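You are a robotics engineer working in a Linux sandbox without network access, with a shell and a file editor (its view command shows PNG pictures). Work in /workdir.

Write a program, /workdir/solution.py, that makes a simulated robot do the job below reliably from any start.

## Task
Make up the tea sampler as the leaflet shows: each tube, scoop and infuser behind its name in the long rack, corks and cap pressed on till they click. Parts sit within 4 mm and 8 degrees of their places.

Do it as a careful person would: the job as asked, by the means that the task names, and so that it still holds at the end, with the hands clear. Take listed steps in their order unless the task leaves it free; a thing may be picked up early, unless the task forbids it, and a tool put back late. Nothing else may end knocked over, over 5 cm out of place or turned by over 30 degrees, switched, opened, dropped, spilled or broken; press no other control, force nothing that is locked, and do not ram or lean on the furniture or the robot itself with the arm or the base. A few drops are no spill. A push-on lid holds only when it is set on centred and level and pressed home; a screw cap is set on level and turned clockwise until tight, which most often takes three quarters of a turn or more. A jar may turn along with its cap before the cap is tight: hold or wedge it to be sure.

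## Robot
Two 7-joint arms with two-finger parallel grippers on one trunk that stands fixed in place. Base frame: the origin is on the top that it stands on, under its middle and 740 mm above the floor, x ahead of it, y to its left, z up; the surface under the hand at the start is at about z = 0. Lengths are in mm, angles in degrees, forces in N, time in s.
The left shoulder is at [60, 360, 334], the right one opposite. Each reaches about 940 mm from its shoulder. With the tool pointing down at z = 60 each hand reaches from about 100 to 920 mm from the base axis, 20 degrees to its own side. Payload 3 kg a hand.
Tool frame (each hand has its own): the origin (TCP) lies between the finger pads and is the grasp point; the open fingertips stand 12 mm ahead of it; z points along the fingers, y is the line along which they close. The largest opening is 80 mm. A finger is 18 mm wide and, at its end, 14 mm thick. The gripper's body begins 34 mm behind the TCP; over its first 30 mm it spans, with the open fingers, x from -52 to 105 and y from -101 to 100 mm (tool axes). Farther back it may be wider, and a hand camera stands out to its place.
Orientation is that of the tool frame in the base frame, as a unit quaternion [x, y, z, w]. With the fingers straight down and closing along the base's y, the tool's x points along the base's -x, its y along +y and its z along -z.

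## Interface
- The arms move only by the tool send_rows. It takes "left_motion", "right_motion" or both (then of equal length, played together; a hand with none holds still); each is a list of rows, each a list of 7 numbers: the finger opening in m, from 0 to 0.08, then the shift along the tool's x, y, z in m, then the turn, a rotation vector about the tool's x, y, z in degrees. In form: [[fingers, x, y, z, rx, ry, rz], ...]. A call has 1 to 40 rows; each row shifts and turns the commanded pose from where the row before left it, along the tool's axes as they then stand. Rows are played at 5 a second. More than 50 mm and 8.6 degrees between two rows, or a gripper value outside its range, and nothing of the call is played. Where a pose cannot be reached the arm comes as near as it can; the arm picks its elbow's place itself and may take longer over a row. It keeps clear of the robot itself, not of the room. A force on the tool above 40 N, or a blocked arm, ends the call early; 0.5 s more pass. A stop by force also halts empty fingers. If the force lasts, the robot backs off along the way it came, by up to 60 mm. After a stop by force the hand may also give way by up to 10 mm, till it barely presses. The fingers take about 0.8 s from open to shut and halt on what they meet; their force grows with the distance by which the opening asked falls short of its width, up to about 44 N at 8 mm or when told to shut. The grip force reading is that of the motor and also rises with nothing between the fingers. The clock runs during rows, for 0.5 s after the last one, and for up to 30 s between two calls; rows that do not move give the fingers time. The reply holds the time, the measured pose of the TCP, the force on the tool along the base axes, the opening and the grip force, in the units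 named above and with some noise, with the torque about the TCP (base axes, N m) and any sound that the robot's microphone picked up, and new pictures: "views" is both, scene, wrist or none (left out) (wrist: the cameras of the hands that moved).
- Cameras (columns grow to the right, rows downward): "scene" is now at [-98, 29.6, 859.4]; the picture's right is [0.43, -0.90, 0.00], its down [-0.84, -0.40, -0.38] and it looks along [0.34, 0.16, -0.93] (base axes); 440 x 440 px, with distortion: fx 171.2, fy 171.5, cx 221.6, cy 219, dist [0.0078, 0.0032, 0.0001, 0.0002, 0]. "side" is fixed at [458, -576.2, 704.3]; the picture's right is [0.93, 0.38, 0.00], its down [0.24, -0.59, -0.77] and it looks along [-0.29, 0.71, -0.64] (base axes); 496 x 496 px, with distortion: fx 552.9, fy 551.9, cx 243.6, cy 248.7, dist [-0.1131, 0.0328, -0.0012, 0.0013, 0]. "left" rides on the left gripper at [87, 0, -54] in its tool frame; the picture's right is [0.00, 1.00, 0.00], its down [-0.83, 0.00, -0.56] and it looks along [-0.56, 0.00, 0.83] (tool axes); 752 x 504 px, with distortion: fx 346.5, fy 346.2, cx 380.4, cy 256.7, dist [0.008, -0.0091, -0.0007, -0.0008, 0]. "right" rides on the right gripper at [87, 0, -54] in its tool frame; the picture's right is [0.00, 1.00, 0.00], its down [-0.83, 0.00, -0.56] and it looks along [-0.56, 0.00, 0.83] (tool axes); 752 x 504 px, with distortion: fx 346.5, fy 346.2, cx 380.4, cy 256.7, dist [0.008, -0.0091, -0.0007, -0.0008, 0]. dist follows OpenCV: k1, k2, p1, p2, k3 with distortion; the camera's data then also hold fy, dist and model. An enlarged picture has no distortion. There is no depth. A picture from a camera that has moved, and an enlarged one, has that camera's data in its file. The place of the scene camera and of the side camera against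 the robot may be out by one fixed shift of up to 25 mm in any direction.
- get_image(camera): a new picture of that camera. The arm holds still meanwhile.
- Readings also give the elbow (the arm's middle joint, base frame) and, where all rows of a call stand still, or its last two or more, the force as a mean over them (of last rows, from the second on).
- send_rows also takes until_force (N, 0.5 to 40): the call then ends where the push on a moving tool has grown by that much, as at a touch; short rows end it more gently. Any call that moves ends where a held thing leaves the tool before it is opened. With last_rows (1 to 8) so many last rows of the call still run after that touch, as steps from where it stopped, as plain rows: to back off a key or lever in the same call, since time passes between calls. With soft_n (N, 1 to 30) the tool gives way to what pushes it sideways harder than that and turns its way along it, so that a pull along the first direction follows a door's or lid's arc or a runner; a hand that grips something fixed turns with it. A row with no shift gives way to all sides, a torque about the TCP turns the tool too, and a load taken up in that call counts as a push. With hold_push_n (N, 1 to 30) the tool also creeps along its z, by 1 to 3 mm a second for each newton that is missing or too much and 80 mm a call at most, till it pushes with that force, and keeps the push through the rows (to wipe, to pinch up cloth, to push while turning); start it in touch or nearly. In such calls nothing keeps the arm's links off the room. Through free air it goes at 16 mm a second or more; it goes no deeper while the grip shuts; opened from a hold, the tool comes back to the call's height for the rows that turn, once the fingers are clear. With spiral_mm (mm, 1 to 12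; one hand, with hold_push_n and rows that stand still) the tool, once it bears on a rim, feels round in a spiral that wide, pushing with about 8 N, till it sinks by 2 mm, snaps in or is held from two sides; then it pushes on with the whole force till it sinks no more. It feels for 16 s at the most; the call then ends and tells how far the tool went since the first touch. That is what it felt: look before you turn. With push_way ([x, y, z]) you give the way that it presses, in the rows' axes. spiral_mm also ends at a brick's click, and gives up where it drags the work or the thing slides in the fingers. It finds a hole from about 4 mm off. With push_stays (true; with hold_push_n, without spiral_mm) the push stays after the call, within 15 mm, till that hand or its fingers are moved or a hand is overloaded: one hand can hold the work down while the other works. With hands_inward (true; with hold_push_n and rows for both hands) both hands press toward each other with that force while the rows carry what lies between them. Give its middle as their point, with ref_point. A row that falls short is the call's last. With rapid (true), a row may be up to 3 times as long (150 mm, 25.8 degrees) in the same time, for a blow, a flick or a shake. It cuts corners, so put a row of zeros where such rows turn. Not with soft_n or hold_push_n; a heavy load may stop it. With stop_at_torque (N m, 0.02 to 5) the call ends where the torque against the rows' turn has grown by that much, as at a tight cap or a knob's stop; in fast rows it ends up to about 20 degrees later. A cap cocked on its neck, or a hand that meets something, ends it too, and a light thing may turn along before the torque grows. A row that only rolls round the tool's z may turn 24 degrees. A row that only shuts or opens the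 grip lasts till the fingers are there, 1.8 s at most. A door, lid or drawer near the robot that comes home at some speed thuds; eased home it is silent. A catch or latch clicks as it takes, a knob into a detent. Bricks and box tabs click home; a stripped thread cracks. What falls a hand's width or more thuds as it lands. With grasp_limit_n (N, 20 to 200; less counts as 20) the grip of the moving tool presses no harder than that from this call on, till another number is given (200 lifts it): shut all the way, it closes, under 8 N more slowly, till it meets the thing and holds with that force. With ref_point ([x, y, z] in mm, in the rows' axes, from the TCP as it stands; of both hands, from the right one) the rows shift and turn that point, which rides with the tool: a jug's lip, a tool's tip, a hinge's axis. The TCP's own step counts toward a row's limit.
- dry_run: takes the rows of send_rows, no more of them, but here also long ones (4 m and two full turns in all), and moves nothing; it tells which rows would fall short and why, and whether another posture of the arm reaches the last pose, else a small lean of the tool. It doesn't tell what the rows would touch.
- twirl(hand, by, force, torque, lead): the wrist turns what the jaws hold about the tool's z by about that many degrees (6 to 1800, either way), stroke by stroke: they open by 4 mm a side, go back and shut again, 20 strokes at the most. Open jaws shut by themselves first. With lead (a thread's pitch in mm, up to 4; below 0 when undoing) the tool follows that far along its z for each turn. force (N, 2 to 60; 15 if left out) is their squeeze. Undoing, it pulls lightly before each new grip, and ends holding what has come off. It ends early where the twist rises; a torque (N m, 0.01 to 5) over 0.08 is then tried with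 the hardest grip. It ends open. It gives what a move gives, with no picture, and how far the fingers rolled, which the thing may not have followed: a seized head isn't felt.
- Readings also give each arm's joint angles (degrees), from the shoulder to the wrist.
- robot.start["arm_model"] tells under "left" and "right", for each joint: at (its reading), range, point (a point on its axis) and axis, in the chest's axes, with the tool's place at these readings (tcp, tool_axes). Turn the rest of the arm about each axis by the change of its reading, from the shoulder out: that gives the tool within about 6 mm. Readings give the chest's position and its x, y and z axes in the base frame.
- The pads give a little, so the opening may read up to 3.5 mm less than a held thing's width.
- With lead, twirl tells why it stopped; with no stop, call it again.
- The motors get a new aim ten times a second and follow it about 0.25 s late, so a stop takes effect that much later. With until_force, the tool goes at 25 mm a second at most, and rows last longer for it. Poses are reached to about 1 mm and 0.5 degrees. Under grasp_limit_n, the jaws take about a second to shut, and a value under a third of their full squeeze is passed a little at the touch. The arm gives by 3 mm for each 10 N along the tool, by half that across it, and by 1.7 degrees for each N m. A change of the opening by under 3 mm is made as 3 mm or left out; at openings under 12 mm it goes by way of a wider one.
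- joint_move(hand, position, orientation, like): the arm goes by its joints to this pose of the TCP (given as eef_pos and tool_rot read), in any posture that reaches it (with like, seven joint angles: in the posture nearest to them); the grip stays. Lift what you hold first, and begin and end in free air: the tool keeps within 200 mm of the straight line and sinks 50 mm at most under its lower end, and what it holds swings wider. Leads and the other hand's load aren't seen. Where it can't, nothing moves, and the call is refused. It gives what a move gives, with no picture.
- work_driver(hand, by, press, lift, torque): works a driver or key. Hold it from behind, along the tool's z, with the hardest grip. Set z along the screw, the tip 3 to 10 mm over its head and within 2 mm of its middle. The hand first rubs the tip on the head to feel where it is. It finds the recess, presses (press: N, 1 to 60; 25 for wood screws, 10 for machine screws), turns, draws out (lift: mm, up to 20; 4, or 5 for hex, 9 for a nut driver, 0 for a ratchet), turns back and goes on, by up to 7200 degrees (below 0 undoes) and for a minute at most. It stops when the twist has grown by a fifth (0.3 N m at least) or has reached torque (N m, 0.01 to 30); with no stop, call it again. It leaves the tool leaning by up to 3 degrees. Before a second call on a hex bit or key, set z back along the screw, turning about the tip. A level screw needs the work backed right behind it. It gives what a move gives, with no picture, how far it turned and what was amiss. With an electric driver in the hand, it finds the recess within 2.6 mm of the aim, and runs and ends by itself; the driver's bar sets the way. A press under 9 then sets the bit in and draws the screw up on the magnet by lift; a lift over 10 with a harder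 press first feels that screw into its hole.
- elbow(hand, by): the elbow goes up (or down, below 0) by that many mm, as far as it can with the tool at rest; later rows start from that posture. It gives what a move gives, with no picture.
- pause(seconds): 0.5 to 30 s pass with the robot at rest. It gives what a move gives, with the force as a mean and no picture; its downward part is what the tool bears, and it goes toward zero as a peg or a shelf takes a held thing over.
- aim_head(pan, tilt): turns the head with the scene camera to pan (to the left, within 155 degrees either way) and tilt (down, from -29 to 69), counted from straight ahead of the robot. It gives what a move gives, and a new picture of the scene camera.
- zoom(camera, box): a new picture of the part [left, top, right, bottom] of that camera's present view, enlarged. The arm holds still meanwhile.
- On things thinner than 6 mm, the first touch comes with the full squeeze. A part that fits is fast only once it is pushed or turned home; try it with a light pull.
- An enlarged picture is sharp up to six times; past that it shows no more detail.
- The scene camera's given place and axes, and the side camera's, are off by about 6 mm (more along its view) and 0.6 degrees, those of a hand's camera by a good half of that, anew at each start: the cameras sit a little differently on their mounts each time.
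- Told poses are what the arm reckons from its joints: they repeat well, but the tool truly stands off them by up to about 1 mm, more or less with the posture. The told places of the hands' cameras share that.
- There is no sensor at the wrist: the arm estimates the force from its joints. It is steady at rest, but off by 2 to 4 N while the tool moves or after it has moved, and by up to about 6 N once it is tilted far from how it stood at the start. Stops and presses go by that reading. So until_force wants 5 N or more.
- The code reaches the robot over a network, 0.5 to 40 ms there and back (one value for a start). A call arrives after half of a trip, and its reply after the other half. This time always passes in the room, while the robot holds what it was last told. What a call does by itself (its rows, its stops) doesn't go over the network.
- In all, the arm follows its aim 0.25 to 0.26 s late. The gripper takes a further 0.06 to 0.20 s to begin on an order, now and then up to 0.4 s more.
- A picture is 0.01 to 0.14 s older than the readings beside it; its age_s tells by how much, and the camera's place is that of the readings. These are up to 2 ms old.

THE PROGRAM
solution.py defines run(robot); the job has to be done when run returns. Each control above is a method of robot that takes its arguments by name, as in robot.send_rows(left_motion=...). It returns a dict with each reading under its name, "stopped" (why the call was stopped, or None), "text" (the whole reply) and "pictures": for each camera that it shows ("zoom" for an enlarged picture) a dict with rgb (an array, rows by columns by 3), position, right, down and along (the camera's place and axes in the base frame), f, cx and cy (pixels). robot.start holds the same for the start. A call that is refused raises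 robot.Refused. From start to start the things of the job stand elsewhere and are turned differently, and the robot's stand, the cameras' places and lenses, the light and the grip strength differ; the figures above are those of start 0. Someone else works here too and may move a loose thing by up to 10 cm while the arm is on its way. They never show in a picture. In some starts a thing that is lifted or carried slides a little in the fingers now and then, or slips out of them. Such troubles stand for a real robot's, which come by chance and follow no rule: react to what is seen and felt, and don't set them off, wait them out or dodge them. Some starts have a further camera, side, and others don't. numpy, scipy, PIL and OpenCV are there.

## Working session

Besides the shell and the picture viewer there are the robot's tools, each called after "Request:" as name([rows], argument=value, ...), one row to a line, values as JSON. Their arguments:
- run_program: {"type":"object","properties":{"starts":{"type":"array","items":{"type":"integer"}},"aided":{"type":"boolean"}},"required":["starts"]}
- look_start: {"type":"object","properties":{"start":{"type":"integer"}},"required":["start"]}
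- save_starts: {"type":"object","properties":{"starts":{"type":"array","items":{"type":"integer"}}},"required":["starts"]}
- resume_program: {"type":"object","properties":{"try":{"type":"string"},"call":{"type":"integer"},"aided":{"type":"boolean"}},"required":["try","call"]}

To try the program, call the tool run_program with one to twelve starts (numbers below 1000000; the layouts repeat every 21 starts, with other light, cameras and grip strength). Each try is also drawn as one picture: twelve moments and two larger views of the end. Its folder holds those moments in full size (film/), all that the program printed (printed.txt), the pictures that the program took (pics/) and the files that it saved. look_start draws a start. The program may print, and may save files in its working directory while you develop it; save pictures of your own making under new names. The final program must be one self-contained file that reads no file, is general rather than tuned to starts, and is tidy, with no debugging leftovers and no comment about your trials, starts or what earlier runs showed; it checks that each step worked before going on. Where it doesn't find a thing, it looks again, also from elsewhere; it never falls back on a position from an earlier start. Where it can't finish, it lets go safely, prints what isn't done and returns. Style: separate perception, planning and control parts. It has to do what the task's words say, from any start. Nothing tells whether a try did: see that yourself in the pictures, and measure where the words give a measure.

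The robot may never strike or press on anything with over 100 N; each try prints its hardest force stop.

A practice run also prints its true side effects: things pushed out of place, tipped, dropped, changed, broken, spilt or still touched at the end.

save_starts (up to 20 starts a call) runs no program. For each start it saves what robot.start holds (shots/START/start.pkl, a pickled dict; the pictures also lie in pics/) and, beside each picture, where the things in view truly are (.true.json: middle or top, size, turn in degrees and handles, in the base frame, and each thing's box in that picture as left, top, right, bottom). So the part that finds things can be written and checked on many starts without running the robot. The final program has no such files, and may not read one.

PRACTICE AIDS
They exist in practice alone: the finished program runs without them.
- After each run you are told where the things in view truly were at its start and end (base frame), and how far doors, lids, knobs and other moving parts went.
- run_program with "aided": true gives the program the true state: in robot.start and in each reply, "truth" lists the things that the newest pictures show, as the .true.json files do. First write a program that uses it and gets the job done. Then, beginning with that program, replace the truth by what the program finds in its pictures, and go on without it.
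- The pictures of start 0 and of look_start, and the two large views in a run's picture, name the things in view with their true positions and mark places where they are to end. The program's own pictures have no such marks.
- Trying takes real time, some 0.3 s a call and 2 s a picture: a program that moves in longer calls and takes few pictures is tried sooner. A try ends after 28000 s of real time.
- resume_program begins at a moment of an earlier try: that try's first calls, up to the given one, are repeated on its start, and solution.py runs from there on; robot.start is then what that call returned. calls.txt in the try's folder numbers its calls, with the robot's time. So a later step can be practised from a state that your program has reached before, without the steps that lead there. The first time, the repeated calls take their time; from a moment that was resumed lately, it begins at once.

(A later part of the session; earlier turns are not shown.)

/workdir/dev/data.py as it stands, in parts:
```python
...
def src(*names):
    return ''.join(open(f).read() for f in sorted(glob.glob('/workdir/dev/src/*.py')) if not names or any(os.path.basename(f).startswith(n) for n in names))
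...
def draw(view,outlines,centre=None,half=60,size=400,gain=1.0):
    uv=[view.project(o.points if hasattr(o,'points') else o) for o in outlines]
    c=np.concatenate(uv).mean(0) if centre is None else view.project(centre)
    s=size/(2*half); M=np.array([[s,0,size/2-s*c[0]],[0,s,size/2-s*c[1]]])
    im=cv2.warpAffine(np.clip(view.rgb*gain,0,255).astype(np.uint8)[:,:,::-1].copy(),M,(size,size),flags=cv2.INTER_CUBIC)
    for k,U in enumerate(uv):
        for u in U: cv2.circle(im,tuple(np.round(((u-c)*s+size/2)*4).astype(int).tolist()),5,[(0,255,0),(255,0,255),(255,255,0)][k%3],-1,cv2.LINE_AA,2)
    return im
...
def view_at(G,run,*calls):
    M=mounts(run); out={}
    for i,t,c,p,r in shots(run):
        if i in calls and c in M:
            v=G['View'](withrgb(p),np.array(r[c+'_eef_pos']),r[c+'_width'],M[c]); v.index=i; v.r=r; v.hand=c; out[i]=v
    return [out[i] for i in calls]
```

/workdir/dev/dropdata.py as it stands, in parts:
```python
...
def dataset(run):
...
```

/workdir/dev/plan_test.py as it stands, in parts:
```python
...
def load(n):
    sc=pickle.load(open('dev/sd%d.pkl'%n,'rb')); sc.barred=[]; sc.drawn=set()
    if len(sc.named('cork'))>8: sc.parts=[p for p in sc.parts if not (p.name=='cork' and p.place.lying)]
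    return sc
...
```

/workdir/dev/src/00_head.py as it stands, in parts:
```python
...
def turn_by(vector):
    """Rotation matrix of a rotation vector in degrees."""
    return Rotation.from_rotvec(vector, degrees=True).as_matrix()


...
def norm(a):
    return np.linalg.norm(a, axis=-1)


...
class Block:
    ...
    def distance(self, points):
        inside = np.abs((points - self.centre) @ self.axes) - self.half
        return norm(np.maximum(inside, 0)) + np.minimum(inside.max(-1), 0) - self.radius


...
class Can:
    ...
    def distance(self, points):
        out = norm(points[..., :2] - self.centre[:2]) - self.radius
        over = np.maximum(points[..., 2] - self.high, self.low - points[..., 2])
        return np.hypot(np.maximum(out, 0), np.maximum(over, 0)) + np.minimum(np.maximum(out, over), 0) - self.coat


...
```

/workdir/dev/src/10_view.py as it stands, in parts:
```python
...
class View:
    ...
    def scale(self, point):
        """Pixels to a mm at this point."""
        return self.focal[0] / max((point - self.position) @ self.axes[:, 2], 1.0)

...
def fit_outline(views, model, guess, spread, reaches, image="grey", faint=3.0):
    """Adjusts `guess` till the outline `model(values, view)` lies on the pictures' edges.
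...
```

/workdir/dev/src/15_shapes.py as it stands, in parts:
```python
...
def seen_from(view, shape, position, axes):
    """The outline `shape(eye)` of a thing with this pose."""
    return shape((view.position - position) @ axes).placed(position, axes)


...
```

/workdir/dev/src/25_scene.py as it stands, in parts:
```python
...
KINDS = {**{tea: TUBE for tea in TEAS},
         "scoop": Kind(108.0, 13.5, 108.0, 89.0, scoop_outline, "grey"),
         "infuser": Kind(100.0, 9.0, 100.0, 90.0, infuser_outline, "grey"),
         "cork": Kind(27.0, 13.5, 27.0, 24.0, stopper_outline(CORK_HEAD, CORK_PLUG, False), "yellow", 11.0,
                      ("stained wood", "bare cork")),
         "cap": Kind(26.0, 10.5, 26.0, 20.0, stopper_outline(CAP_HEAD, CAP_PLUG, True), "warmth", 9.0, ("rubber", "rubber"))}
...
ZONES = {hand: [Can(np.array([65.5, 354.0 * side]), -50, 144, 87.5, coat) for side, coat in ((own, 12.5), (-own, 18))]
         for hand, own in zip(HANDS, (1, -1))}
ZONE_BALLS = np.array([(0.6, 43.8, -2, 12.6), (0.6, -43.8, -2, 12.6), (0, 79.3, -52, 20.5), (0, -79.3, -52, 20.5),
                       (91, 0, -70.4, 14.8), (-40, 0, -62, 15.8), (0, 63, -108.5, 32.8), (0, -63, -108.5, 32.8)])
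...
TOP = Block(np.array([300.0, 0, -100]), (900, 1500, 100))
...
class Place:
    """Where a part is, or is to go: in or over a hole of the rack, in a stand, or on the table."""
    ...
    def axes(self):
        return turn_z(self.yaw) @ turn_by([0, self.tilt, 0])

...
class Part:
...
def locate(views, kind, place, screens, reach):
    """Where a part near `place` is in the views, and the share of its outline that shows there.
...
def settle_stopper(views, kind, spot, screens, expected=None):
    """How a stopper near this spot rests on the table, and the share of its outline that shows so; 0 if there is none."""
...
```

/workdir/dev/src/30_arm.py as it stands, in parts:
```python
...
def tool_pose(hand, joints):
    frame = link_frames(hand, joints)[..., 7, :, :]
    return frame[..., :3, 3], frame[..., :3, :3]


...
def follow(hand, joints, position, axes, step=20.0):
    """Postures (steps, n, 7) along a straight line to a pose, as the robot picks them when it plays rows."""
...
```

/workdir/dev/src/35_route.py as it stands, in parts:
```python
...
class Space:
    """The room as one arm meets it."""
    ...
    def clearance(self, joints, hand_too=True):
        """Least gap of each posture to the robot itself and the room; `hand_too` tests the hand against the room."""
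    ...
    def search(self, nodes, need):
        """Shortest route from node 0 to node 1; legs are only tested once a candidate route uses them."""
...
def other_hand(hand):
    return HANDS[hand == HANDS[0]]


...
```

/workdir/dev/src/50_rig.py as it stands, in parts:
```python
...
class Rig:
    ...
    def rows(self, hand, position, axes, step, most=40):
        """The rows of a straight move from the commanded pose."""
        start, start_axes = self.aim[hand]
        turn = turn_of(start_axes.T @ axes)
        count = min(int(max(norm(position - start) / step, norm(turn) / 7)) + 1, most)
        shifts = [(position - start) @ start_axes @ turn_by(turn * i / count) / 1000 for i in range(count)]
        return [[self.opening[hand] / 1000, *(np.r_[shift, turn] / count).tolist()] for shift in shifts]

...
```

```bash
cd /workdir && grep -n "CARRY cork\|SETBACK" runs/025_start118/notes.txt | cut -c1-160 | head -16; awk '/to marigold/ && /CARRY cork/{c++} c==1' runs/025_start118/notes.txt | cut -c1-200 | head -60
```

```text
77:157 SETBACK ('marigold', 'marigold') stopped in row 4 (left hand): the held thing left the tool; the commanded pose is now the measured one
136:275 CARRY cork [172. 454.   0.] to None ('left', -45, False, (0, 0)) 75.0 84.0 0.55 1.0 1.0
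145:307 CARRY cork [455. 309.   0.] to mint ('right', 0, False, (0, 0)) 15.0 -129.0 0.92 1.0 1.0
153:326 SETBACK ('cork', 'mint') stopped in row 4 (right hand): the held thing left the tool; the commanded pose is now the measured one
172:345 CARRY cork [ 97. 225.   0.] to mint ('right', 30, False, (0, 0)) 114.0 -60.0 0.6 1.0 1.0
187:373 CARRY cork [458. 294.  13.] to None ('left', 15, False, (0, 0)) 90.0 93.0 0.57 1.0 1.0
196:387 SETBACK ('cork', 'rose') stopped in row 5 (left hand): the held thing left the tool; the commanded pose is now the measured one
213:404 CARRY cork [343. 342.  13.] to None ('right', 0, False, (0, 0)) -30.0 -30.0 0.57 1.0 1.0
222:429 CARRY cork [159.  94.   0.] to rose ('right', 0, False, (0, 0)) 150.0 -54.0 0.85 1.0 1.0
245:469 CARRY cork [121.  41.   0.] to chamomile ('right', 0, False, (0, 0)) -117.0 51.0 0.89 1.0 1.0
266:510 CARRY cork [454.  54.   0.] to lavender ('right', 0, False, (0, 0)) 15.0 -120.0 1.0 1.0 1.0
280:537 CARRY cork [201. -36.  13.] to marigold ('right', 70, True, (0, 0)) 0.0 -54.0 0.51 1.0 0.81
316:616 SETBACK ('cork', 'marigold') the cork is not where it was put
419:691 CARRY cork [446. -15.   0.] to marigold ('right', 0, False, (0, 0)) 39.0 -60.0 1.0 1.0 1.0
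462:813 SETBACK ('cork', 'marigold') the part doesn't go in
569:904 CARRY cork [450. -11.   0.] to marigold ('right', 0, False, (0, 0)) 30.0 -120.0 1.0 1.0 1.0
537 CARRY cork [201. -36.  13.] to marigold ('right', 70, True, (0, 0)) 0.0 -54.0 0.51 1.0 0.81
537 route right 1
539 see cork [ 1.2 -1.  -0. ] 0.77
542 see cork [-0.5 -0.2 -0.2] 0.68
542 lie 0.77 90 171
546 grip 25.8 [-0.3  0.3 -0.1] [-0.42  1.67  0.59] 30.7
548 route right 6
555 see marigold [0. 0. 0.] 0.0
559 see marigold [-2.6  2.4 -1.4] 0.87
561 feel (0.0, 0.0) [0.3 0.8 8.8] [-1.2  0.1  3.4]
564 feel (-1.7, 0.0) [ 0.8 -1.2  8.1] [-1.9  0.   3. ]
567 feel (1.7, 0.0) [-1.5  1.2  9.4] [-1.   0.2  3.6]
570 feel (-0.8, -1.6) [1.9 0.9 7.3] [-1.4  0.2  3.3]
573 feel (-0.8, 1.6) [-0.8 -2.   8.9] [-0.4  0.3  3.8]
576 feel (0.8, -1.6) [1.4 1.5 9.9] [-1.   0.7  4.1]
579 feel (0.8, 1.6) [-1.7 -1.3  9.2] [-2.1  0.4  4.2]
582 feel (-2.6, -1.6) [ 3.4 -1.3  3.4] [-1.   0.   2.9]
583 press 4 [ 1.3 -0.6  2. ] [-1.2 -0.8 27.5] None
589 press 4 [ 1.3 -1.4 -0.5] [-0.2 -0.3 16.6] None
590 press 6 [ 1.2 -0.8 -0.5] [ 0.3 -1.8 23.5] None
591 press 8 [ 0.7 -0.5 -0.5] [ 1.3 -1.3 26.8] None
592 press 9 [ 0.4 -0.2 -0.5] [ 1.4 -1.6 30.2] None
593 press 10 [ 0.1  0.2 -0.6] [ 1.4 -1.9 37. ] None
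598 press 4 [ 1.5 -1.1 -0.4] [-0.8 -0.4 17.8] None
599 press 6 [ 1.2 -0.9 -0.5] [ 0.1 -2.  24.6] None
600 press 8 [ 0.5 -0.3 -0.6] [ 1.  -1.6 27.9] None
601 press 9 [ 0.4  0.1 -0.7] [ 0.1 -2.2 31.5] None
602 press 10 [ 0.   0.3 -0.8] [ 1.1 -2.2 38.1] None
605 see cork [ 1.2 -0.6 -0.1] 0.39
606 route right 3
609 route left 2
612 see cork [-1.1 -3.7 -0. ] 0.31
612 route left 1
614 see cork [-3.8 -0.6 -0. ] 0.31
614 route left 1
616 see cork [ 0.8 -3.4  0.1] 0.29
616 SETBACK ('cork', 'marigold') the cork is not where it was put
616 route left 1
618 route left 1
620 route left 1
622 route left 2
624 route right 1
626 route right 1
628 route right 1
630 stopper cork [448. -17.] 0 0.77 0.89
630 stopper cork [ 469. -149.] 0 0.74 0.96
630 stopper cap [ 181. -128.] 0 0.73 0.92
630 stopper cork [  46. -131.] 0 0.59 0.95
630 stopper cork [ 229. -587.] 90 0.38 0.65
630 stopper cork [  67. -272.] 0 0.36 0.0
630 stopper cork [ 232. -356.] 0 0.34 0.36
630 stopper cork [ 67. 271.] 0 0.33 0.0
630 stopper cork [ 229. -443.] 0 0.31 0.26
630 stopper cork [ 70. 445.] 0 0.31 0.0
630 stopper cork [175. 184.] 0 0.31 0.0
630 stopper cork [ 265. -677.] 0 0.3 0.0
630 stopper cork [ 376. -689.] 0 0.29 0.0
630 stopper cork [427. 541.] 0 0.29 0.0
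630 again 18 [([446.0, -15.0, 14.0], 0), ([470.0, -149.0, 14.0], 0), ([183.0, -127.0, 13.0], 0), ([47.0, -129.0, 14.0], 0)]
630 route right 2
```

```bash
cd /workdir && cat dev/calls.py; python dev/calls.py runs/025_start118 555 606 | cut -c1-220
```

```text
import pickle,sys,numpy as np
log=pickle.load(open(sys.argv[1]+'/log.pkl','rb')); np.set_printoptions(suppress=True,linewidth=200)
base=set(l.split(':')[0] for l in log[0][2]['text'].split('\n'))
for i in range(int(sys.argv[2]),min(int(sys.argv[3])+1,len(log))):
    n,k,r,t=log[i]
    if 'refused' in r: print(i,n,r['refused']); continue
    h=k.get('hand') or ('left' if 'left_motion' in k else 'right'); m=np.array(k.get(h+'_motion',[[0]*7]))
    extra=[l for l in r['text'].split('\n') if l.split(':')[0] not in base and 'mean force' not in l and 'joints allow' not in l and 'picture' not in l]
    print(i,h[0],n[:4],len(m),'t',r['time_s'],r[h+'_eef_pos'],'F',r[h+'_ft_force'],'w',r[h+'_width'],r[h+'_finger_force'],np.round(r[h+'_joint angles']).astype(int),[e[:200] for e in extra] or '')
555 r send 2 t 867.2 [281.9, 99.0, 235.9] F [-1.3, 0.4, 1.8] w 25.8 31.1 [-37  71  83 141   0  31 -94] Traceback (most recent call last):
  File "/workdir/dev/calls.py", line 9, in <module>
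    print(i,h[0],n[:4],len(m),'t',r['time_s'],r[h+'_eef_pos'],'F',r[h+'_ft_force'],'w',r[h+'_width'],r[h+'_finger_force'],np.round(r[h+'_joint angles']).astype(int),[e[:200] for e in extra] or '')
                                  ~^^^^^^^^^^
KeyError: 'time_s'
```

```bash
cd /workdir && python - <<'EOF'
import pickle,numpy as np,sys
sys.path.insert(0,'dev')
s=open('dev/calls.py').read().replace("    h=k.get('hand')","    if 'time_s' not in r: print(i,n,r['text'][-150:].replace('\\n',' ')); continue\n    h=k.get('hand')").replace(",np.round(r[h+'_joint angles']).astype(int),[e[:200]",",[e[:70]")
open('dev/calls.py','w').write(s)
log=pickle.load(open('runs/025_start118/log.pkl','rb'))
for i in (542,555,559,605,612):
    print(i,[ (e['name'][:8],e['centre'],e.get('tilt')) for e in log[i][2].get('truth',[]) if 'cork' in e['name'] or 'marig' in e['name']])
EOF
python dev/calls.py runs/025_start118 579 590 | cut -c1-200
cat > /tmp/a.py <<'EOF'
import sys; sys.path.insert(0,'dev')
from data import *
exec(src())
V=view_at(globals(),'runs/025_start118',542,559,605,612,614,616)
c=[np.array([201,-36,13.])]+[np.array([279,102.5,112.])]*5
cv2.imwrite('/tmp/g.png',np.vstack([np.hstack([draw(v,[p[None]],p,60*v.scale(p),330,1.5) for v,p in list(zip(V,c))[k:k+3]]) for k in (0,3)]))
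EOF
python /tmp/a.py
```

```text
542 [('marigold', [279.0, 102.0, 62.0], 0), ('cork sto', [469.0, -149.0, 14.0], 0), ('cork sto', [268.0, 173.0, 114.0], 0), ('cork sto', [273.0, 137.0, 114.0], 0), ('cork sto', [186.0, -35.0, 13.0], 74), ('cork sto', [255.0, 244.0, 114.0], 0)]
555 [('marigold', [279.0, 102.0, 62.0], 0), ('cork sto', [469.0, -149.0, 14.0], 0), ('cork sto', [268.0, 173.0, 114.0], 0), ('cork sto', [273.0, 137.0, 114.0], 0), ('cork sto', [279.0, 102.0, 226.0], 16), ('cork sto', [255.0, 244.0, 114.0], 0)]
559 [('marigold', [279.0, 102.0, 62.0], 0), ('cork sto', [469.0, -149.0, 14.0], 0), ('cork sto', [268.0, 173.0, 114.0], 0), ('cork sto', [273.0, 137.0, 114.0], 0), ('cork sto', [280.0, 101.0, 154.0], 15), ('cork sto', [255.0, 244.0, 114.0], 0)]
605 [('marigold', [279.0, 101.0, 62.0], 0), ('cork sto', [469.0, -149.0, 14.0], 0), ('cork sto', [268.0, 173.0, 114.0], 0), ('cork sto', [273.0, 137.0, 114.0], 0), ('cork sto', [281.0, 100.0, 119.0], 18), ('cork sto', [255.0, 245.0, 114.0], 0)]
612 [('marigold', [279.0, 101.0, 62.0], 0), ('cork sto', [469.0, -149.0, 14.0], 0), ('cork sto', [268.0, 173.0, 114.0], 0), ('cork sto', [273.0, 137.0, 114.0], 0), ('cork sto', [281.0, 100.0, 119.0], 18), ('cork sto', [255.0, 245.0, 114.0], 0)]
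579 r send 6 t 891.8 [278.7, 99.6, 134.8] F [-2.1, 0.4, 4.2] w 25.8 31.5 ['stopped in row 5 (right hand): the force on the tool changed by as muc']
580 r send 1 t 892.5 [279.2, 99.5, 142.6] F [-1.0, 0.7, 1.8] w 25.8 30.9 
581 r send 1 t 893.2 [284.1, 99.4, 142.5] F [-1.7, 0.5, 1.2] w 25.8 30.5 
582 r send 6 t 895.2 [283.8, 99.6, 129.0] F [-1.0, 0.0, 2.9] w 25.8 30.9 ['stopped in row 6 (right hand): the force on the tool changed by as muc']
583 r send 5 t 896.7 [284.6, 99.6, 127.6] F [-1.2, -0.8, 27.5] w 25.8 31.4 
584 r send 1 t 897.4 [284.1, 99.3, 128.0] F [-0.7, 0.0, 7.1] w 25.8 31.3 
585 r send 3 t 899.2 [284.1, 99.2, 128.0] F [-0.4, 0.4, 2.4] w 37.8 0.0 
586 r send 3 t 900.3 [283.7, 99.1, 156.1] F [-1.3, 0.2, 0.9] w 37.8 0.0 
587 r send 6 t 902.0 [284.2, 97.4, 156.5] F [-0.4, 0.1, 1.7] w 0.0 24.0 
588 r send 9 t 904.3 [284.1, 97.2, 145.7] F [-0.6, 0.3, 3.4] w 0.0 23.7 ['stopped in row 9 (right hand): the force on the tool changed by as muc']
589 r send 4 t 905.6 [284.4, 96.8, 145.2] F [-0.2, -0.3, 16.6] w 0.0 24.2 
590 r send 3 t 906.8 [284.3, 97.4, 145.2] F [0.3, -1.8, 23.5] w 0.0 23.9 
```

View /tmp/g.png

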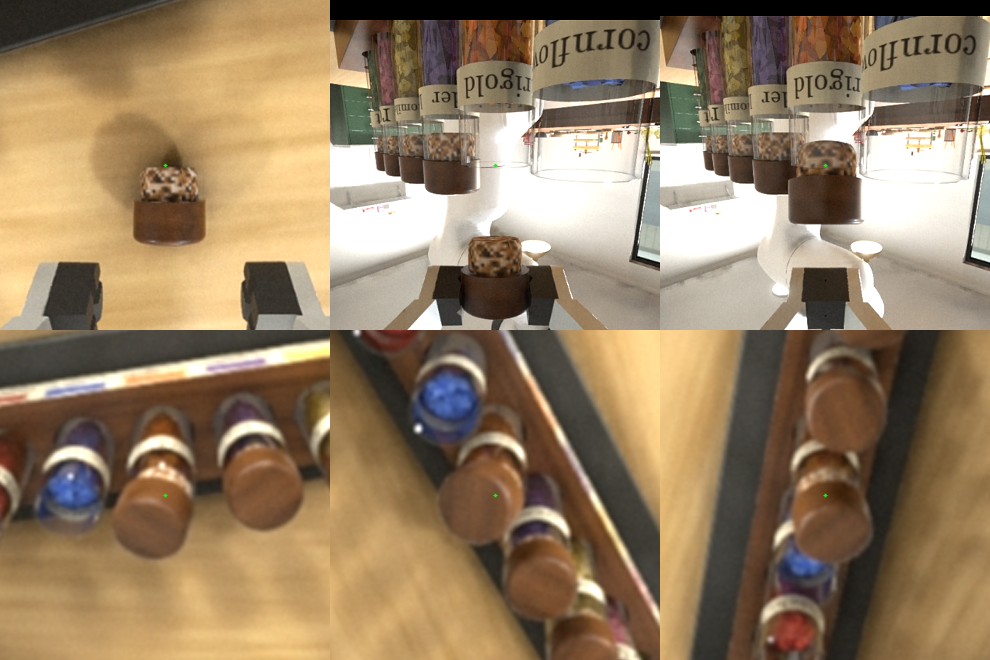

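```bash
cd /workdir && cat dev/dropdata.py dev/drop.py; python - <<'EOF'
import pickle,glob,collections
for run in sorted(glob.glob('runs/02[0-5]_start*')):
    try: log=pickle.load(open(run+'/log.pkl','rb'))
    except Exception: continue
    S=collections.OrderedDict()
    for n,k,r,t in log:
        for e in r.get('truth') or []:
            if 'cork' in e['name'] and e['centre'][2]<20 and e.get('tilt',0)>10: S[(tuple(int(round(x/8)) for x in e['centre'][:2]))]=e['tilt']
    if S: print(run[5:],list(S.values()))
EOF
```

```text
import sys,re; sys.path.insert(0,'dev')
from data import *
exec(src()); np.set_printoptions(precision=1,suppress=True,linewidth=200)
def dataset(run):
    M=mounts(run); V={}; T={}
    for i,t,c,p,r in shots(run):
        if t and c in M:
            v=View(withrgb(p),np.array(r[c+'_eef_pos']),r[c+'_width'],M[c]); v.index=i; V.setdefault(t,[]).append(v)
    rows=[l for l in open(run+'/printed.txt').read().split('\n') if '[' in l and 'SETBACK' not in l]
    for i,l in enumerate(rows):
        name,rest=l.split(' ['); n=[float(x) for x in re.findall(r'-?[\d.]+',rest)]
        if 'cork' in name: T['close%d'%i]=n
    return V,T
RUNS=sorted(glob.glob('runs/023_start*'))
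if __name__=='__main__':
    from mont import montage
    ims=[]
    for run in RUNS:
        V,T=dataset(run)
        for t,n in T.items():
            if n[4]>10:
                c=np.array(n[:3]); sv=min(V['survey'],key=lambda v:norm(v.project(c)-v.centre))
                for v in V.get(t,[])[:2]+[sv]:
                    im=draw(v,[],c,half=32*v.scale(c),size=150); cv2.putText(im,'%s %s %d'%(run[14:],t[5:],n[4]),(2,12),0,.4,(0,255,0)); ims.append(im)
    montage(ims,9,'v/a.png',150)


def _job(robot):
    job=Job(robot); g=job.rig; w=job.worker; sc=job.scene; rng=np.random.default_rng(int(abs(g.pose('left')[0][1])*10))
    for h in HANDS:
        p=g.pose(h)[0]; g.line(h,np.array([min(p[0],500),p[1],380]))
    job.persist(job.find_everything)
    _pk.dump(sc,open('scene0.pkl','wb')) if False else None
    truth={}
    def keep():
        for n,k,r,t in robot.log[-12:]:
            pass
    parts=[p for p in sc.parts if p.kind.plug and not p.place.lying]+[sc.named(n)[0] for n in rng.choice(TEAS,2,replace=False)]+[sc.named(rng.choice(['scoop','infuser']))[0]]
    for part in parts:
        P=Planner(sc,part,job.joints()); found=None
        for holds in list(P.holds(part.place,False,False))[:5]:
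            for hold in holds:
                for s in P.stances(hold,part.place,False):
                    if s.mark>.5: found=hold,s
            if found: break
        if not found: continue
        hold,s=found
        try:
            w.park(other_hand(hold.hand)); w.take(part,hold,s)
            p=g.aim[hold.hand][0]; g.line(hold.hand,p+[rng.normal()*6,rng.normal()*6,-rng.uniform(0,60)]); g.line(hold.hand,p,opening=hold.opening+10,step=15); w.held=None
            note('DROP',part.name,part.place.foot.round())
        except Setback as e: note('SETBACK',e); w.withdraw()
    robot.tag='survey'; job.survey(*SURVEY_ANGLES[0])
    seen={}
    for n,k,r,t in robot.log:
        if t=='survey':
            for e in r.get('truth') or []:
                if 'cork' in e['name'] or e.get('tilt',0)>10: seen[tuple(np.round(np.array(e['centre'])/15))]=e
    robot.tag='survey2'; job.survey(*SURVEY_ANGLES[1])
    for i,e in enumerate(seen.values()):
        print(e['name'],e['centre'],e['yaw'],e.get('tilt')); c=np.array(e['centre']); robot.tag='close%d'%i
        if c[2]>0:
            for yaw in (50,-50): w.look_at(HANDS[int(c[1]<0)],c,260,20,yaw)
    w.withdraw()
_run=_job
022_start103 [90]
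022_start96 [90, 90, 91, 90, 90, 90, 90]
023_start1 [90, 90]
023_start10 [90, 90, 180]
023_start11 [90, 127, 180, 90, 90, 74]
023_start14 [22, 180]
023_start2 [49, 90]
023_start3 [90, 28]
023_start5 [90, 90]
023_start9 [90, 90]
025_start118 [89, 90, 91, 74]
```

```bash
cd /workdir && cat > dev/an57.py <<'EOF'
import sys,re; sys.path.insert(0,'dev')
from data import *
exec(src()); np.set_printoptions(precision=2,suppress=True,linewidth=200)
def note(*a): pass
K=KINDS['cork']
def test(tag,V,c,true):
    place,sup=settle_stopper(V,K,c,[TOP]); out=[]
    if place.lying:
        mid=Part('cork',place).middle
        for tilt in (90,82,74):
            q=Place(None,place.yaw,tilt=tilt); q.foot=mid-13.5*q.axes[:,2]
            q,s=locate(V,K,q,[TOP],2.5); out.append(round(s,2))
        def outline(v,view):
            q=Place(None,v[3],tilt=v[4]); return seen_from(view,K.outline,v[:3]-13.5*q.axes[:,2],q.axes)
        f=fit_outline(V,outline,[*mid,place.yaw,82],[3,3,0.7,10,10],(6,4,3,2,2),'yellow'); out.append(f.values[[2,4]]); out.append(round(f.support,2))
    print(tag,true,place.tilt,round(sup,2),*out,flush=True)
for run in ('runs/025_start118','runs/022_start96','runs/022_start103'):
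    log=pickle.load(open(run+'/log.pkl','rb')); L=open(run+'/notes.txt').read().split('\n')
    for j,l in enumerate(L):
        if 'CARRY cork' in l and '13.]' in l:
            calls=[int(x.split()[0]) for x in L[j+1:j+8] if 'see cork' in x][:2]
            if len(calls)<2: continue
            c=np.array([float(x) for x in re.search(r'\[(.*?)\]',l).group(1).split()])
            T=[e for e in log[calls[1]][2].get('truth') or [] if 'cork' in e['name'] and norm(np.array(e['centre'])-c)<25]
            test(run[9:]+' %d'%calls[0],view_at(globals(),run,*calls),np.array(T[0]['centre']) if T else c,T and T[0].get('tilt'))
import dropdata
for run in dropdata.RUNS:
    V,T=dropdata.dataset(run)
    for t,n in T.items():
        if 60<n[4]<100 and t in V: test(run[9:]+t,V[t],np.array(n[:3]),n[4])
EOF
OMP_NUM_THREADS=1 python dev/an57.py
```

```text
start118 378 90 90 0.92 0.89 0.68 0.52 [13.75 82.58] 0.85
start118 410 90 90 0.81 0.76 0.77 0.65 [13.54 87.29] 0.73
start118 539 74 90 0.79 0.81 0.89 0.97 [13.5  77.26] 0.92
start96 317 [] 90 0.65 0.7 0.56 0.52 [13.45 90.66] 0.5
start96 325 [] 90 0.73 0.73 0.55 0.58 [13.54 89.73] 0.63
start96 654 [] 90 0.69 0.63 0.52 0.52 [13.55 93.58] 0.61
start96 823 90 90 0.81 0.79 0.71 0.52 [13.45 87.32] 0.71
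start96 1113 [] 90 0.79 0.77 0.84 0.71 [13.7  80.98] 0.66
start10close3 90.0 90 0.76 0.74 0.71 0.7 [14.1 94.8] 0.81
start10close5 90.0 90 0.95 0.95 0.84 0.73 [13.7 91.3] 0.95
start11close4 90.0 90 0.84 0.87 0.73 0.6 [13.4 86.5] 0.81
start11close6 74.0 90 0.56 0.55 0.63 0.73 [13.6 74.7] 0.68
start11close8 90.0 90 0.89 0.89 0.77 0.63 [13.6 87.2] 0.82
start2close7 90.0 90 0.95 0.95 0.8 0.81 [13.6 87.7] 0.95
start3close3 90.0 90 0.87 0.87 0.91 0.83 [13.4 82.3] 0.94
start5close2 90.0 90 0.89 0.89 0.92 0.77 [13.6 82. ] 0.89
start5close4 90.0 90 0.89 0.89 0.74 0.55 [13.4 91.2] 0.87
start9close3 90.0 90 0.76 0.74 0.72 0.69 [13.5 82.9] 0.73
start9close4 90.0 90 0.58 0.63 0.69 0.44 [13.3 83.6] 0.69
```

```bash
cd /workdir && cat dev/an53.py | head -30; grep -B9 -A3 "SETBACK.*not where" runs/025_start116/notes.txt | cut -c1-180;  grep -B5 -A9 "SETBACK.*out of reach" runs/025_start96/notes.txt | cut -c1-220; python - <<'EOF'
import pickle
for run,cs in (('runs/025_start111',(536,539,559)),):
    log=pickle.load(open(run+'/log.pkl','rb'))
    for c in cs: print(c,log[c][2]['text'][:700])
EOF
```

```text
import sys; sys.path.insert(0,'dev')
from data import *
exec(src()); np.set_printoptions(precision=1,suppress=True,linewidth=200)
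for run in sorted(glob.glob('runs/0[12]*_start*')):
    if not os.path.exists(run+'/log.pkl') or int(run[5:8]) in (21,) or int(run[5:8])<15: continue
    log=pickle.load(open(run+'/log.pkl','rb')); last=None
    for i,(n,k,r,t) in enumerate(log):
        if n=='dry_run' and last:
            h=list(k)[0][:-7]; rows=np.array(k[h+'_motion']); p=np.array(last[h+'_eef_pos']); A=Rotation.from_quat(last[h+'_tool_rot']).as_matrix(); q=np.array(last[h+'_joint angles'])
            if min(norm(p[:2]-[63,354]),norm(p[:2]-[63,-354]))>170 and 'fall short' not in r['text']: continue
            out=[]
            for row in rows:
                p=p+A@row[1:4]*1000; A=A@turn_by(row[4:]); q=follow(h,q,p,A)[-1,0]
                z=np.min([zz.distance(ZONE_BALLS[:,:3]@A.T+p)-ZONE_BALLS[:,3] for zz in ZONES[h]],0); sp=Space(h,last[other_hand(h)+'_joint angles'],[])
                out.append((z.min(),z.argmin(),sp.clearance(q,False)[0],z))
            bad='fall short' in r['text']
            if bad or min(o[0] for o in out)<6:
                import re; j=int(re.search(r'\(row (\d+)',r['text']).group(1))-1 if bad else int(np.argmin([o[0] for o in out]))
                print(run[5:],i,'BAD' if bad else 'ok',j,'/',len(rows),out[j][3],'arm',round(out[j][2]),p.round(),q.round() if bad else '')
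        elif 'left_eef_pos' in r: last=r
159 CARRY lavender [243. 725.   6.] to lavender ('left', 50, False, (0, 0)) -30.0 -66.0 0.46 1.0 0.44
159 route right 2
161 route left 3
165 see lavender [0. 0. 0.] 0.0
168 see lavender [ 1.8  0.  -1.1] 0.94
172 grip 25.6 [ 0.1 -0.8  0.4] [ 1.7   3.08 -0.23] 31.2
174 route left 2
177 rack [0. 0. 0.] 0.0
181 rack [0. 0. 0.] 0.28
181 SETBACK ('lavender', 'lavender') the place for the lavender is not where it was
183 route left 2
190 feel (0.0, 0.0) [-0.1  0.8  1.2] [1.3 1.8 0.9]
193 see lavender [-1.1  1.2 -1. ] 0.98
276 see cinnamon [ 0.4 -0.6 -0. ] 0.91
277 CARRY cork [168. 398.   0.] to mint ('left', -55, False, (0, 0)) 18.0 -135.0 0.14 1.0 0.0
277 route left 2
280 see cork [-0.3 -0.4  0.1] 0.98
281 SHORT ["left hand would fall short: row 4, 5, 6, 7, 8, 9, 10 (row 4: the arm would meet the robot's body; short by 10.0 mm and 0.0 degrees; no clear posture reaches the last pose from here; it does with the t"]
281 SETBACK ('cork', 'mint') out of reach
281 DRAG scoop ('left', 0, False, (0, 0)) -30.0 0.89
281 route left 5
287 see scoop [ 0.1  0.7 -0.1] 0.98
290 see scoop [ 0.1 -0.1 -0. ] 0.77
294 grip 24.6 [ 0.2 -0.1 -0.1] [ 0.18 -1.37  2.85] 33.7
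295 drag [ 33.9 -16.3   0.5] [-3.1 -0.6  1.7]
299 see scoop [-1.   1.3  0.1] 0.77
300 CARRY cork [168. 398.   0.] to None ('left', -55, False, (8, 3)) 6.0 60.0 0.33 1.0 1.0
300 route left 1
536 right hand would fall short: row 4, 5, 6, 7, 8, 9, 10, 11 (row 4: the arm would meet the robot's body; short by 9.0 mm and 0.0 degrees; no clear posture reaches the last pose from here; it does with the tool turned by [-9.0, 1.0, 12.0] degrees about the base axes)
539 right hand would fall short: row 4, 5, 6, 7, 8, 9, 10 (row 4: the arm would meet the robot's body; short by 6.0 mm and 0.0 degrees; no clear posture reaches the last pose from here; it does with the tool turned by [-2.0, 30.0, 0.0] degrees about the base axes)
559 right hand would fall short: row 2, 3, 4, 5, 6, 7, 8, 9, 10 (row 2: the arm would meet the robot's body; short by 4.0 mm and 0.0 degrees; no clear posture reaches the last pose from here)
```

```bash
cd /workdir && sed -e "s/runs\/0\[12\]\*_start\*/runs\/025_start*/" dev/an53.py > /tmp/a53.py && OMP_NUM_THREADS=1 python /tmp/a53.py | cut -c1-220; cat > /tmp/a.py <<'EOF'
import sys; sys.path.insert(0,'dev')
from data import *
exec(src()); np.set_printoptions(precision=1,suppress=True,linewidth=200)
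for run,i in (('runs/025_start111',536),('runs/025_start111',539),('runs/025_start96',281)):
    log=pickle.load(open(run+'/log.pkl','rb')); n,k,r,t=log[i]; last=log[i-1][2]
    h=list(k)[0][:-7]; rows=np.array(k[h+'_motion']); p=np.array(last[h+'_eef_pos']); A=Rotation.from_quat(last[h+'_tool_rot']).as_matrix(); q=np.array(last[h+'_joint angles'])
    print(run,i,p,q)
    for row in rows[:7]:
        p=p+A@row[1:4]*1000; A=A@turn_by(row[4:]); q=follow(h,q,p,A)[-1,0]
        z=np.min([zz.distance(ZONE_BALLS[:,:3]@A.T+p)-ZONE_BALLS[:,3] for zz in ZONES[h]],0); sp=Space(h,last[other_hand(h)+'_joint angles'],[])
        print('  ',p,z,round(sp.clearance(q,False)[0]),q.round())
EOF
python /tmp/a.py
```

```text
025_start108 51 ok 3 / 11 [  4.5  40.2  36.6  82.6 121.6  50.9  77.1 104.9] arm 25 [162. 262.  80.] 
025_start108 55 ok 0 / 4 [  5.1  40.4  22.6  74.2 121.4   8.8  36.9  73.7] arm 38 [162. 261.  30.] 
025_start111 536 BAD 3 / 11 [17.1  0.7 67.4 47.8 91.  69.4 97.8 85.6] arm 18 [ 178. -349.   80.] [ 65.  11. -61. 168.  18.  64.  -9.]
025_start111 539 BAD 3 / 10 [ 5.8  5.5 55.9 55.5 92.  66.4 90.3 90. ] arm 22 [ 174. -348.   85.] [ 45.   4. -39. 169.   4.  63.  -2.]
025_start111 559 BAD 1 / 10 [  7.4   2.4  59.9  53.7 102.5  62.5  93.9  90.1] arm 30 [ 170. -347.   76.] [-32.  11.  31. 166.  -4.  64.   6.]
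025_start111 579 BAD 3 / 10 [ 0.1 11.5 48.9 62.3 91.8 66.3 85.8 94. ] arm 29 [ 174. -347.   85.] [ 23.   3. -13. 169.  -1.  63.  -1.]
025_start124 46 ok 3 / 4 [11.  12.3 55.1 56.7  5.7 72.9 80.1 81.1] arm 45 [ 129. -258.   25.] 
025_start96 281 BAD 3 / 10 [12.4  4.8 60.4 51.  84.1 69.5 91.8 86. ] arm 26 [168. 398.  77.] [  7.   6. -24. 169.   2.  61.  -2.]
025_start96 303 ok 9 / 10 [26.6  4.3 72.8 44.  35.2 75.8 92.5 73.5] arm 42 [177. 398.  79.] 
025_start96 307 ok 3 / 4 [26.6  3.9 73.  43.5 10.2 75.5 92.6 73. ] arm 44 [176. 398.  29.] 
025_start96 597 ok 10 / 11 [ 12.6  54.8  13.9  80.7 123.3   5.6  25.6  72.9] arm 37 [ 179. -262.   76.] 
runs/025_start111 536 [ 177.7 -348.2  179.8] [ 44.  -31.1 -54.6 169.3 -12.2  86.9  22.9]
   [ 177.7 -348.2  170.7] [ 25.7  13.3  78.4  61.2 117.6  73.7 111.4 100.5] 14 [ 45. -29. -56. 169. -12.  85.  22.]
   [ 177.7 -348.3  161.6] [ 21.2   7.1  74.1  56.  108.7  71.4 106.5  95.1] 15 [ 47. -26. -57. 170. -12.  82.  21.]
   [ 177.7 -348.3  152.5] [ 18.3   2.6  70.4  51.5  99.8  70.  101.9  90.1] 16 [ 48. -24. -59. 170. -11.  80.  19.]
   [ 177.7 -348.4  143.4] [17.1  0.7 67.4 47.8 91.  69.4 97.8 85.6] 18 [ 50. -21. -60. 170. -10.  77.  18.]
   [ 177.7 -348.4  134.3] [17.1  0.7 65.2 45.  82.3 69.3 94.1 81.6] 20 [ 52. -18. -62. 170.  -9.  75.  16.]
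   [ 177.7 -348.5  125.3] [17.   0.7 63.7 43.1 73.6 69.3 90.9 78.1] 23 [ 55. -14. -63. 170.  -7.  72.  13.]
   [ 177.7 -348.5  116.2] [17.   0.7 63.1 42.3 64.9 69.3 88.3 75.2] 25 [ 58. -11. -65. 170.  -4.  70.  11.]
runs/025_start111 539 [ 173.6 -347.5  185.4] [ 36.1 -26.2 -36.3 169.6  -9.   87.9  12.6]
   [ 173.6 -347.5  175.4] [ 20.   19.8  70.3  70.  121.3  72.3 106.6 106.4] 17 [ 37. -24. -37. 170.  -9.  85.  12.]
   [ 173.7 -347.6  165.4] [ 13.3  13.   64.7  64.4 111.5  69.3 100.7 100.5] 18 [ 38. -21. -38. 170.  -8.  83.  11.]
   [ 173.7 -347.6  155.4] [  8.3   8.   59.9  59.5 101.7  67.4  95.2  95. ] 20 [ 38. -19. -38. 170.  -8.  80.  10.]
   [ 173.7 -347.6  145.4] [ 5.8  5.5 55.9 55.5 92.  66.4 90.3 90. ] 22 [ 39. -16. -39. 170.  -7.  78.   9.]
   [ 173.7 -347.7  135.4] [ 5.7  5.4 52.9 52.5 82.2 66.3 85.9 85.7] 23 [ 40. -13. -39. 170.  -6.  75.   7.]
   [ 173.8 -347.7  125.4] [ 5.7  5.4 51.  50.6 72.6 66.4 82.1 81.9] 24 [ 41. -10. -40. 170.  -5.  72.   6.]
   [ 173.8 -347.8  115.4] [ 5.7  5.4 50.3 49.9 63.  66.4 79.1 78.9] 25 [ 42.  -6. -40. 170.  -3.  70.   4.]
runs/025_start96 281 [168.2 398.4 176.5] [  2.7 -21.5 -24.1 169.8  -6.6  85.3   6.6]
   [168.2 398.4 166.5] [ 19.6  13.3  71.8  63.5 113.3  72.9 106.4 101.2] 25 [  3. -19. -24. 170.  -6.  83.   6.]
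   [168.2 398.4 156.5] [ 15.1   8.   67.2  58.4 103.5  70.8 101.   95.6] 27 [  4. -17. -25. 170.  -6.  80.   5.]
   [168.2 398.4 146.5] [12.7  5.1 63.3 54.2 93.8 69.7 96.2 90.5] 26 [  4. -14. -25. 170.  -6.  78.   5.]
   [168.2 398.3 136.5] [12.4  4.8 60.4 51.  84.1 69.5 91.8 86. ] 26 [  4. -11. -25. 170.  -5.  75.   4.]
   [168.1 398.3 126.5] [12.4  4.8 58.5 48.9 74.5 69.5 88.1 82.2] 27 [  5.  -9. -25. 170.  -4.  73.   3.]
   [168.1 398.3 116.5] [12.4  4.8 57.6 48.  64.9 69.5 85.  79. ] 29 [  5.  -6. -25. 170.  -3.  70.   2.]
   [168.1 398.3 106.5] [12.4  4.8 57.5 48.  55.5 69.5 82.7 76.5] 31 [  6.  -3. -25. 170.  -2.  68.   1.]
```

```bash
cd /workdir && cat dev/probe3.py | head -50; cat dev/an56.py | head -40
```

```text
def run(robot):
    job=Job(robot); g=job.rig; w=job.worker; rng=np.random.default_rng(int(abs(g.pose('left')[0][1])*10)); out=[]
    for h in HANDS:
        p=g.pose(h)[0]; g.line(h,np.array([min(p[0],500),p[1],380]))
    for h in HANDS:
        w.park(other_hand(h)); s=1 if h=='left' else -1; sp=w.space(h); done=0
        while done<10:
            b=rng.uniform(-30,30); r=rng.uniform(170,230); p=at_height(np.array([60,360*s])+r*turn_z(b)[:2,0],rng.uniform(185,240))
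            Q=postures(h,p,tool_axes(b+rng.uniform(-25,25),rng.uniform(-70,-45)),1.)
            if not len(Q): continue
            Q=Q[(sp.clearance(Q)>30)&(joint_margin(Q)>5)]
            if not len(Q): continue
            q=Q[rng.integers(len(Q))]
            if not sp.route(g.joints(h),q,rng): continue
            try:
                if not w.travel(h,[q]): continue
            except Setback as e: print(e); continue
            done+=1; p0,A0=g.aim[h]; q0=g.joints(h)
            for k in range(25):
                b1=b+rng.normal()*10; p1=at_height(np.array([60,360*s])+rng.uniform(40,110)*turn_z(b1)[:2,0],rng.uniform(0,230)); A1=tool_axes(b1+rng.uniform(-25,25),rng.uniform(-70,-40))
                turn=turn_of(A1@A0.T); fine=[q0]
                for i in range(1,41): fine.append(follow(h,fine[-1],p0+(p1-p0)*i/40,turn_by(turn*i/40)@A0)[-1,0])
                op=rng.choice([10.,38.,80.]); t=turn_of(A0.T@A1); rows=[[op/1000,*(np.r_[(p1-p0)@A0@turn_by(t*i/40)/1000,t]/40).tolist()] for i in range(40)]
                try: r=robot._r.dry_run(**{h+'_motion':rows})
                except robot.Refused as e: print(e); continue
                out.append((h,g.joints(other_hand(h)),np.array(fine),op,r['text']))
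            import pickle; pickle.dump(out,open('probe.pkl','wb'))
    print(len(out))
import sys,re; sys.path.insert(0,'dev')
from data import *
exec(src()); np.set_printoptions(precision=1,suppress=True,linewidth=200)
B=[];F=[]  # tool poses mirrored to the left side, own flag, set
def add(L,h,q,k):
    p,A=tool_pose(h,np.atleast_2d(q))
    for p,A in zip(p,A):
        s=np.sign(p[1]); M=np.array([1,s,1.])
        if norm((p*M)[:2]-[63,354.5])<300 and p[2]<300: L.append(np.r_[p*M,(A*M[:,None]*M).ravel(),(s>0)==(h=='left'),k])
for k,f in enumerate(('probes','probes2')):
    for h,o,q,op,w,fine in pickle.load(open('dev/%s.pkl'%f,'rb')):
        if 'body' in w: add(B,h,q,k)
        add(F,h,fine[:-3][::2] if len(fine)>3 else fine[:1],k)
for h,q,op,fine in pickle.load(open('dev/probes3.pkl','rb')): add(B,h,q,2); add(F,h,fine[:-1][::-2],2)
B,F=np.array(B),np.array(F)
def balls(x):
    b=x[5:]; L=[(b[0],s*b[1],b[2],b[3]) for s in (1,-1)]+[(b[4],s*b[5],b[6],b[7]) for s in (1,-1)]+[(b[8],0,b[9],b[10]),(b[11],0,b[12],b[13])]+[(0,s*b[14],b[15],b[16]) for s in (1,-1)]
    return np.array(L)
def gap(x,D):
    b=balls(x); C=b[:,:3]@D[:,3:12].reshape(-1,3,3).swapaxes(1,2)+D[:,None,:3]
    return Can(x[:2],-50,x[2]-x[4],100-x[4]).distance(C)-x[4]-b[:,3]-(1-D[:,12:13])*x[3]
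x0=np.array([63,354.5,147,7,5, 2,39,-8,17.5, 1,80.5,-49,21, 84,-71,21.5, -46,-56,10, 63,-115,32.])
g=gap(x0,B).min(1); B=B[g<25]; F=F[gap(x0,F).min(1)<25]; print(len(B),len(F))
def res(x): return np.r_[np.arctan(gap(x,B).min(1)/4)*4,np.arctan(np.minimum(gap(x,F).min(1),0)/8)*8,(x-x0)/8]
x=least_squares(res,x0,loss='soft_l1').x; print(x[:5]); print(balls(x))
g=gap(x,B)
for k in range(3):
    for j in (0,1,2,3,4,5,6,7):
        m=(B[:,13]==k)&(g.argmin(1)==j)
        if m.sum()>3: print(k,j,m.sum(),np.percentile(g[m].min(1),[5,25,50,75,95]))
print('free',np.percentile(gap(x,F).min(1),[0,.2,1,5]))
print('---')
def rep(x):
    g=gap(x,B)
    for k in (0,2):
        for j in ((0,1),(2,3),(4,)):
            m=(B[:,13]==k)&np.isin(g.argmin(1),j)
            if m.sum()>3: print(k,j,m.sum(),np.percentile(g[m].min(1),[5,25,50,75,95]))
    print('free',np.percentile(gap(x,F).min(1),[0,.2,1,5]))
for free in ([2,4],[2,4,13,14,15],[0,2,4,5,6,7,8,13,14,15]):
```

```bash
cd /workdir && cat dev/an55.py | head -14; cat > dev/an58.py <<'EOF'
import sys,re; sys.path.insert(0,'dev')
from data import *
exec(src()); np.set_printoptions(precision=1,suppress=True,linewidth=200)
R=[]
for h,q,op,fine in pickle.load(open('dev/probes3.pkl','rb')):
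    p,A=tool_pose(h,q); z=np.min([zz.distance(ZONE_BALLS[:,:3]@A.T+p)-ZONE_BALLS[:,3] for zz in ZONES[h]],0)
    c=min(zz.distance(p) for zz in ZONES[h])
    if z.argmin()<2: R.append((op,z.min(),abs(z[0]-z[1]),c,p[2]))
R=np.array(R)
for op in (10,38,80):
    for lo,hi in ((0,5),(5,15),(15,99)):
        m=(R[:,0]==op)&(R[:,2]>=lo)&(R[:,2]<hi)
        if m.sum(): print(op,(lo,hi),m.sum(),'gap',np.percentile(R[m,1],[5,50,95]),'tcp',np.percentile(R[m,3],[5,50,95]))
m=R[:,4]<140
print(m.sum(),np.percentile(R[m,1],[5,25,50,75,95]),np.percentile(R[~m,1],[5,25,50,75,95]))
EOF
python dev/an58.py; head -12 dev/an54.py
```

```text
import sys,re; sys.path.insert(0,'dev')
from data import *
exec(src()); np.set_printoptions(precision=1,suppress=True,linewidth=200)
R=pickle.load(open('dev/probes3.pkl','rb'))
im=np.full((600,1500,3),255,np.uint8); cols=[(0,0,255),(255,0,0),(0,200,200),(200,200,0),(0,160,0),(200,0,200),(0,0,0),(0,0,0)]
for h,q,op,_ in R:
    p,A=tool_pose(h,q); Z=ZONE_BALLS[:,:3]@A.T+p; z=ZONES[h][0].distance(Z)-ZONE_BALLS[:,3]; k=z.argmin(); d=(Z[k]-ZONES[h][0].centre)*[1,1 if h=='left' else -1,1]
    y=int(300-z[k]*12); c=cols[k]
    cv2.circle(im,(int(30+Z[k][2]*1.5),y),2,c,-1)
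    cv2.circle(im,(int(750+np.degrees(np.arctan2(d[1],d[0]))*3),y),2,c,-1)
    cv2.circle(im,(int(1000+op+np.random.rand()*20),y),2,c,-1)
    cv2.circle(im,(int(1200+(np.degrees(np.arccos(-A[2,2]))-40)*9),y),2,c,-1)
for z in range(0,330,50): cv2.putText(im,str(z),(int(30+z*1.5),590),0,.5,(0,0,0))
for z in range(-20,25,5): cv2.putText(im,str(z),(0,300-z*12),0,.5,(0,0,0)); cv2.line(im,(30,300-z*12),(1500,300-z*12),(220,220,220))
10 (0, 5) 89 gap [-0.8  9.9 51.4] tcp [ 2.6 17.7 61.7]
10 (5, 15) 90 gap [-1.5  0.4 30. ] tcp [ 5.1  9.1 40.3]
10 (15, 99) 63 gap [-1.6  0.4  3. ] tcp [11.  13.9 17.8]
38 (0, 5) 102 gap [-1.  10.7 57. ] tcp [ 2.5 20.6 67.4]
38 (5, 15) 94 gap [-2.3  0.5 19.5] tcp [ 4.4  8.7 29.9]
38 (15, 99) 87 gap [-1.7  0.3  2.1] tcp [11.  15.  20.1]
80 (0, 5) 91 gap [-1.2  3.5 58.6] tcp [ 2.7 12.5 69.8]
80 (5, 15) 104 gap [-1.7  0.5 25.5] tcp [ 5.3  9.1 36. ]
80 (15, 99) 74 gap [-1.7  0.   6. ] tcp [10.2 14.4 20.6]
398 [-1.1 -0.2  0.3  0.8  2.8] [-2.1 -0.1  3.3 26.7 56.1]
import sys,re; sys.path.insert(0,'dev')
from data import *
exec(src()); np.set_printoptions(precision=1,suppress=True,linewidth=200)
R=[]; why={}
for run in glob.glob('runs/024_*'):
    for h,o,fine,op,t in pickle.load(open(run+'/probe.pkl','rb')):
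        m=re.search(r'\(row (\d+): ([^;]*); short by ([\d.]+)',t)
        if not m: why['ok']=why.get('ok',0)+1; continue
        why[m.group(2)]=why.get(m.group(2),0)+1
        if 'body' not in m.group(2): continue
        j=int(m.group(1)); P=tool_pose(h,fine)[0]; step=norm(P[1]-P[0]); x=j-float(m.group(3))/step
        if x<0: continue
```

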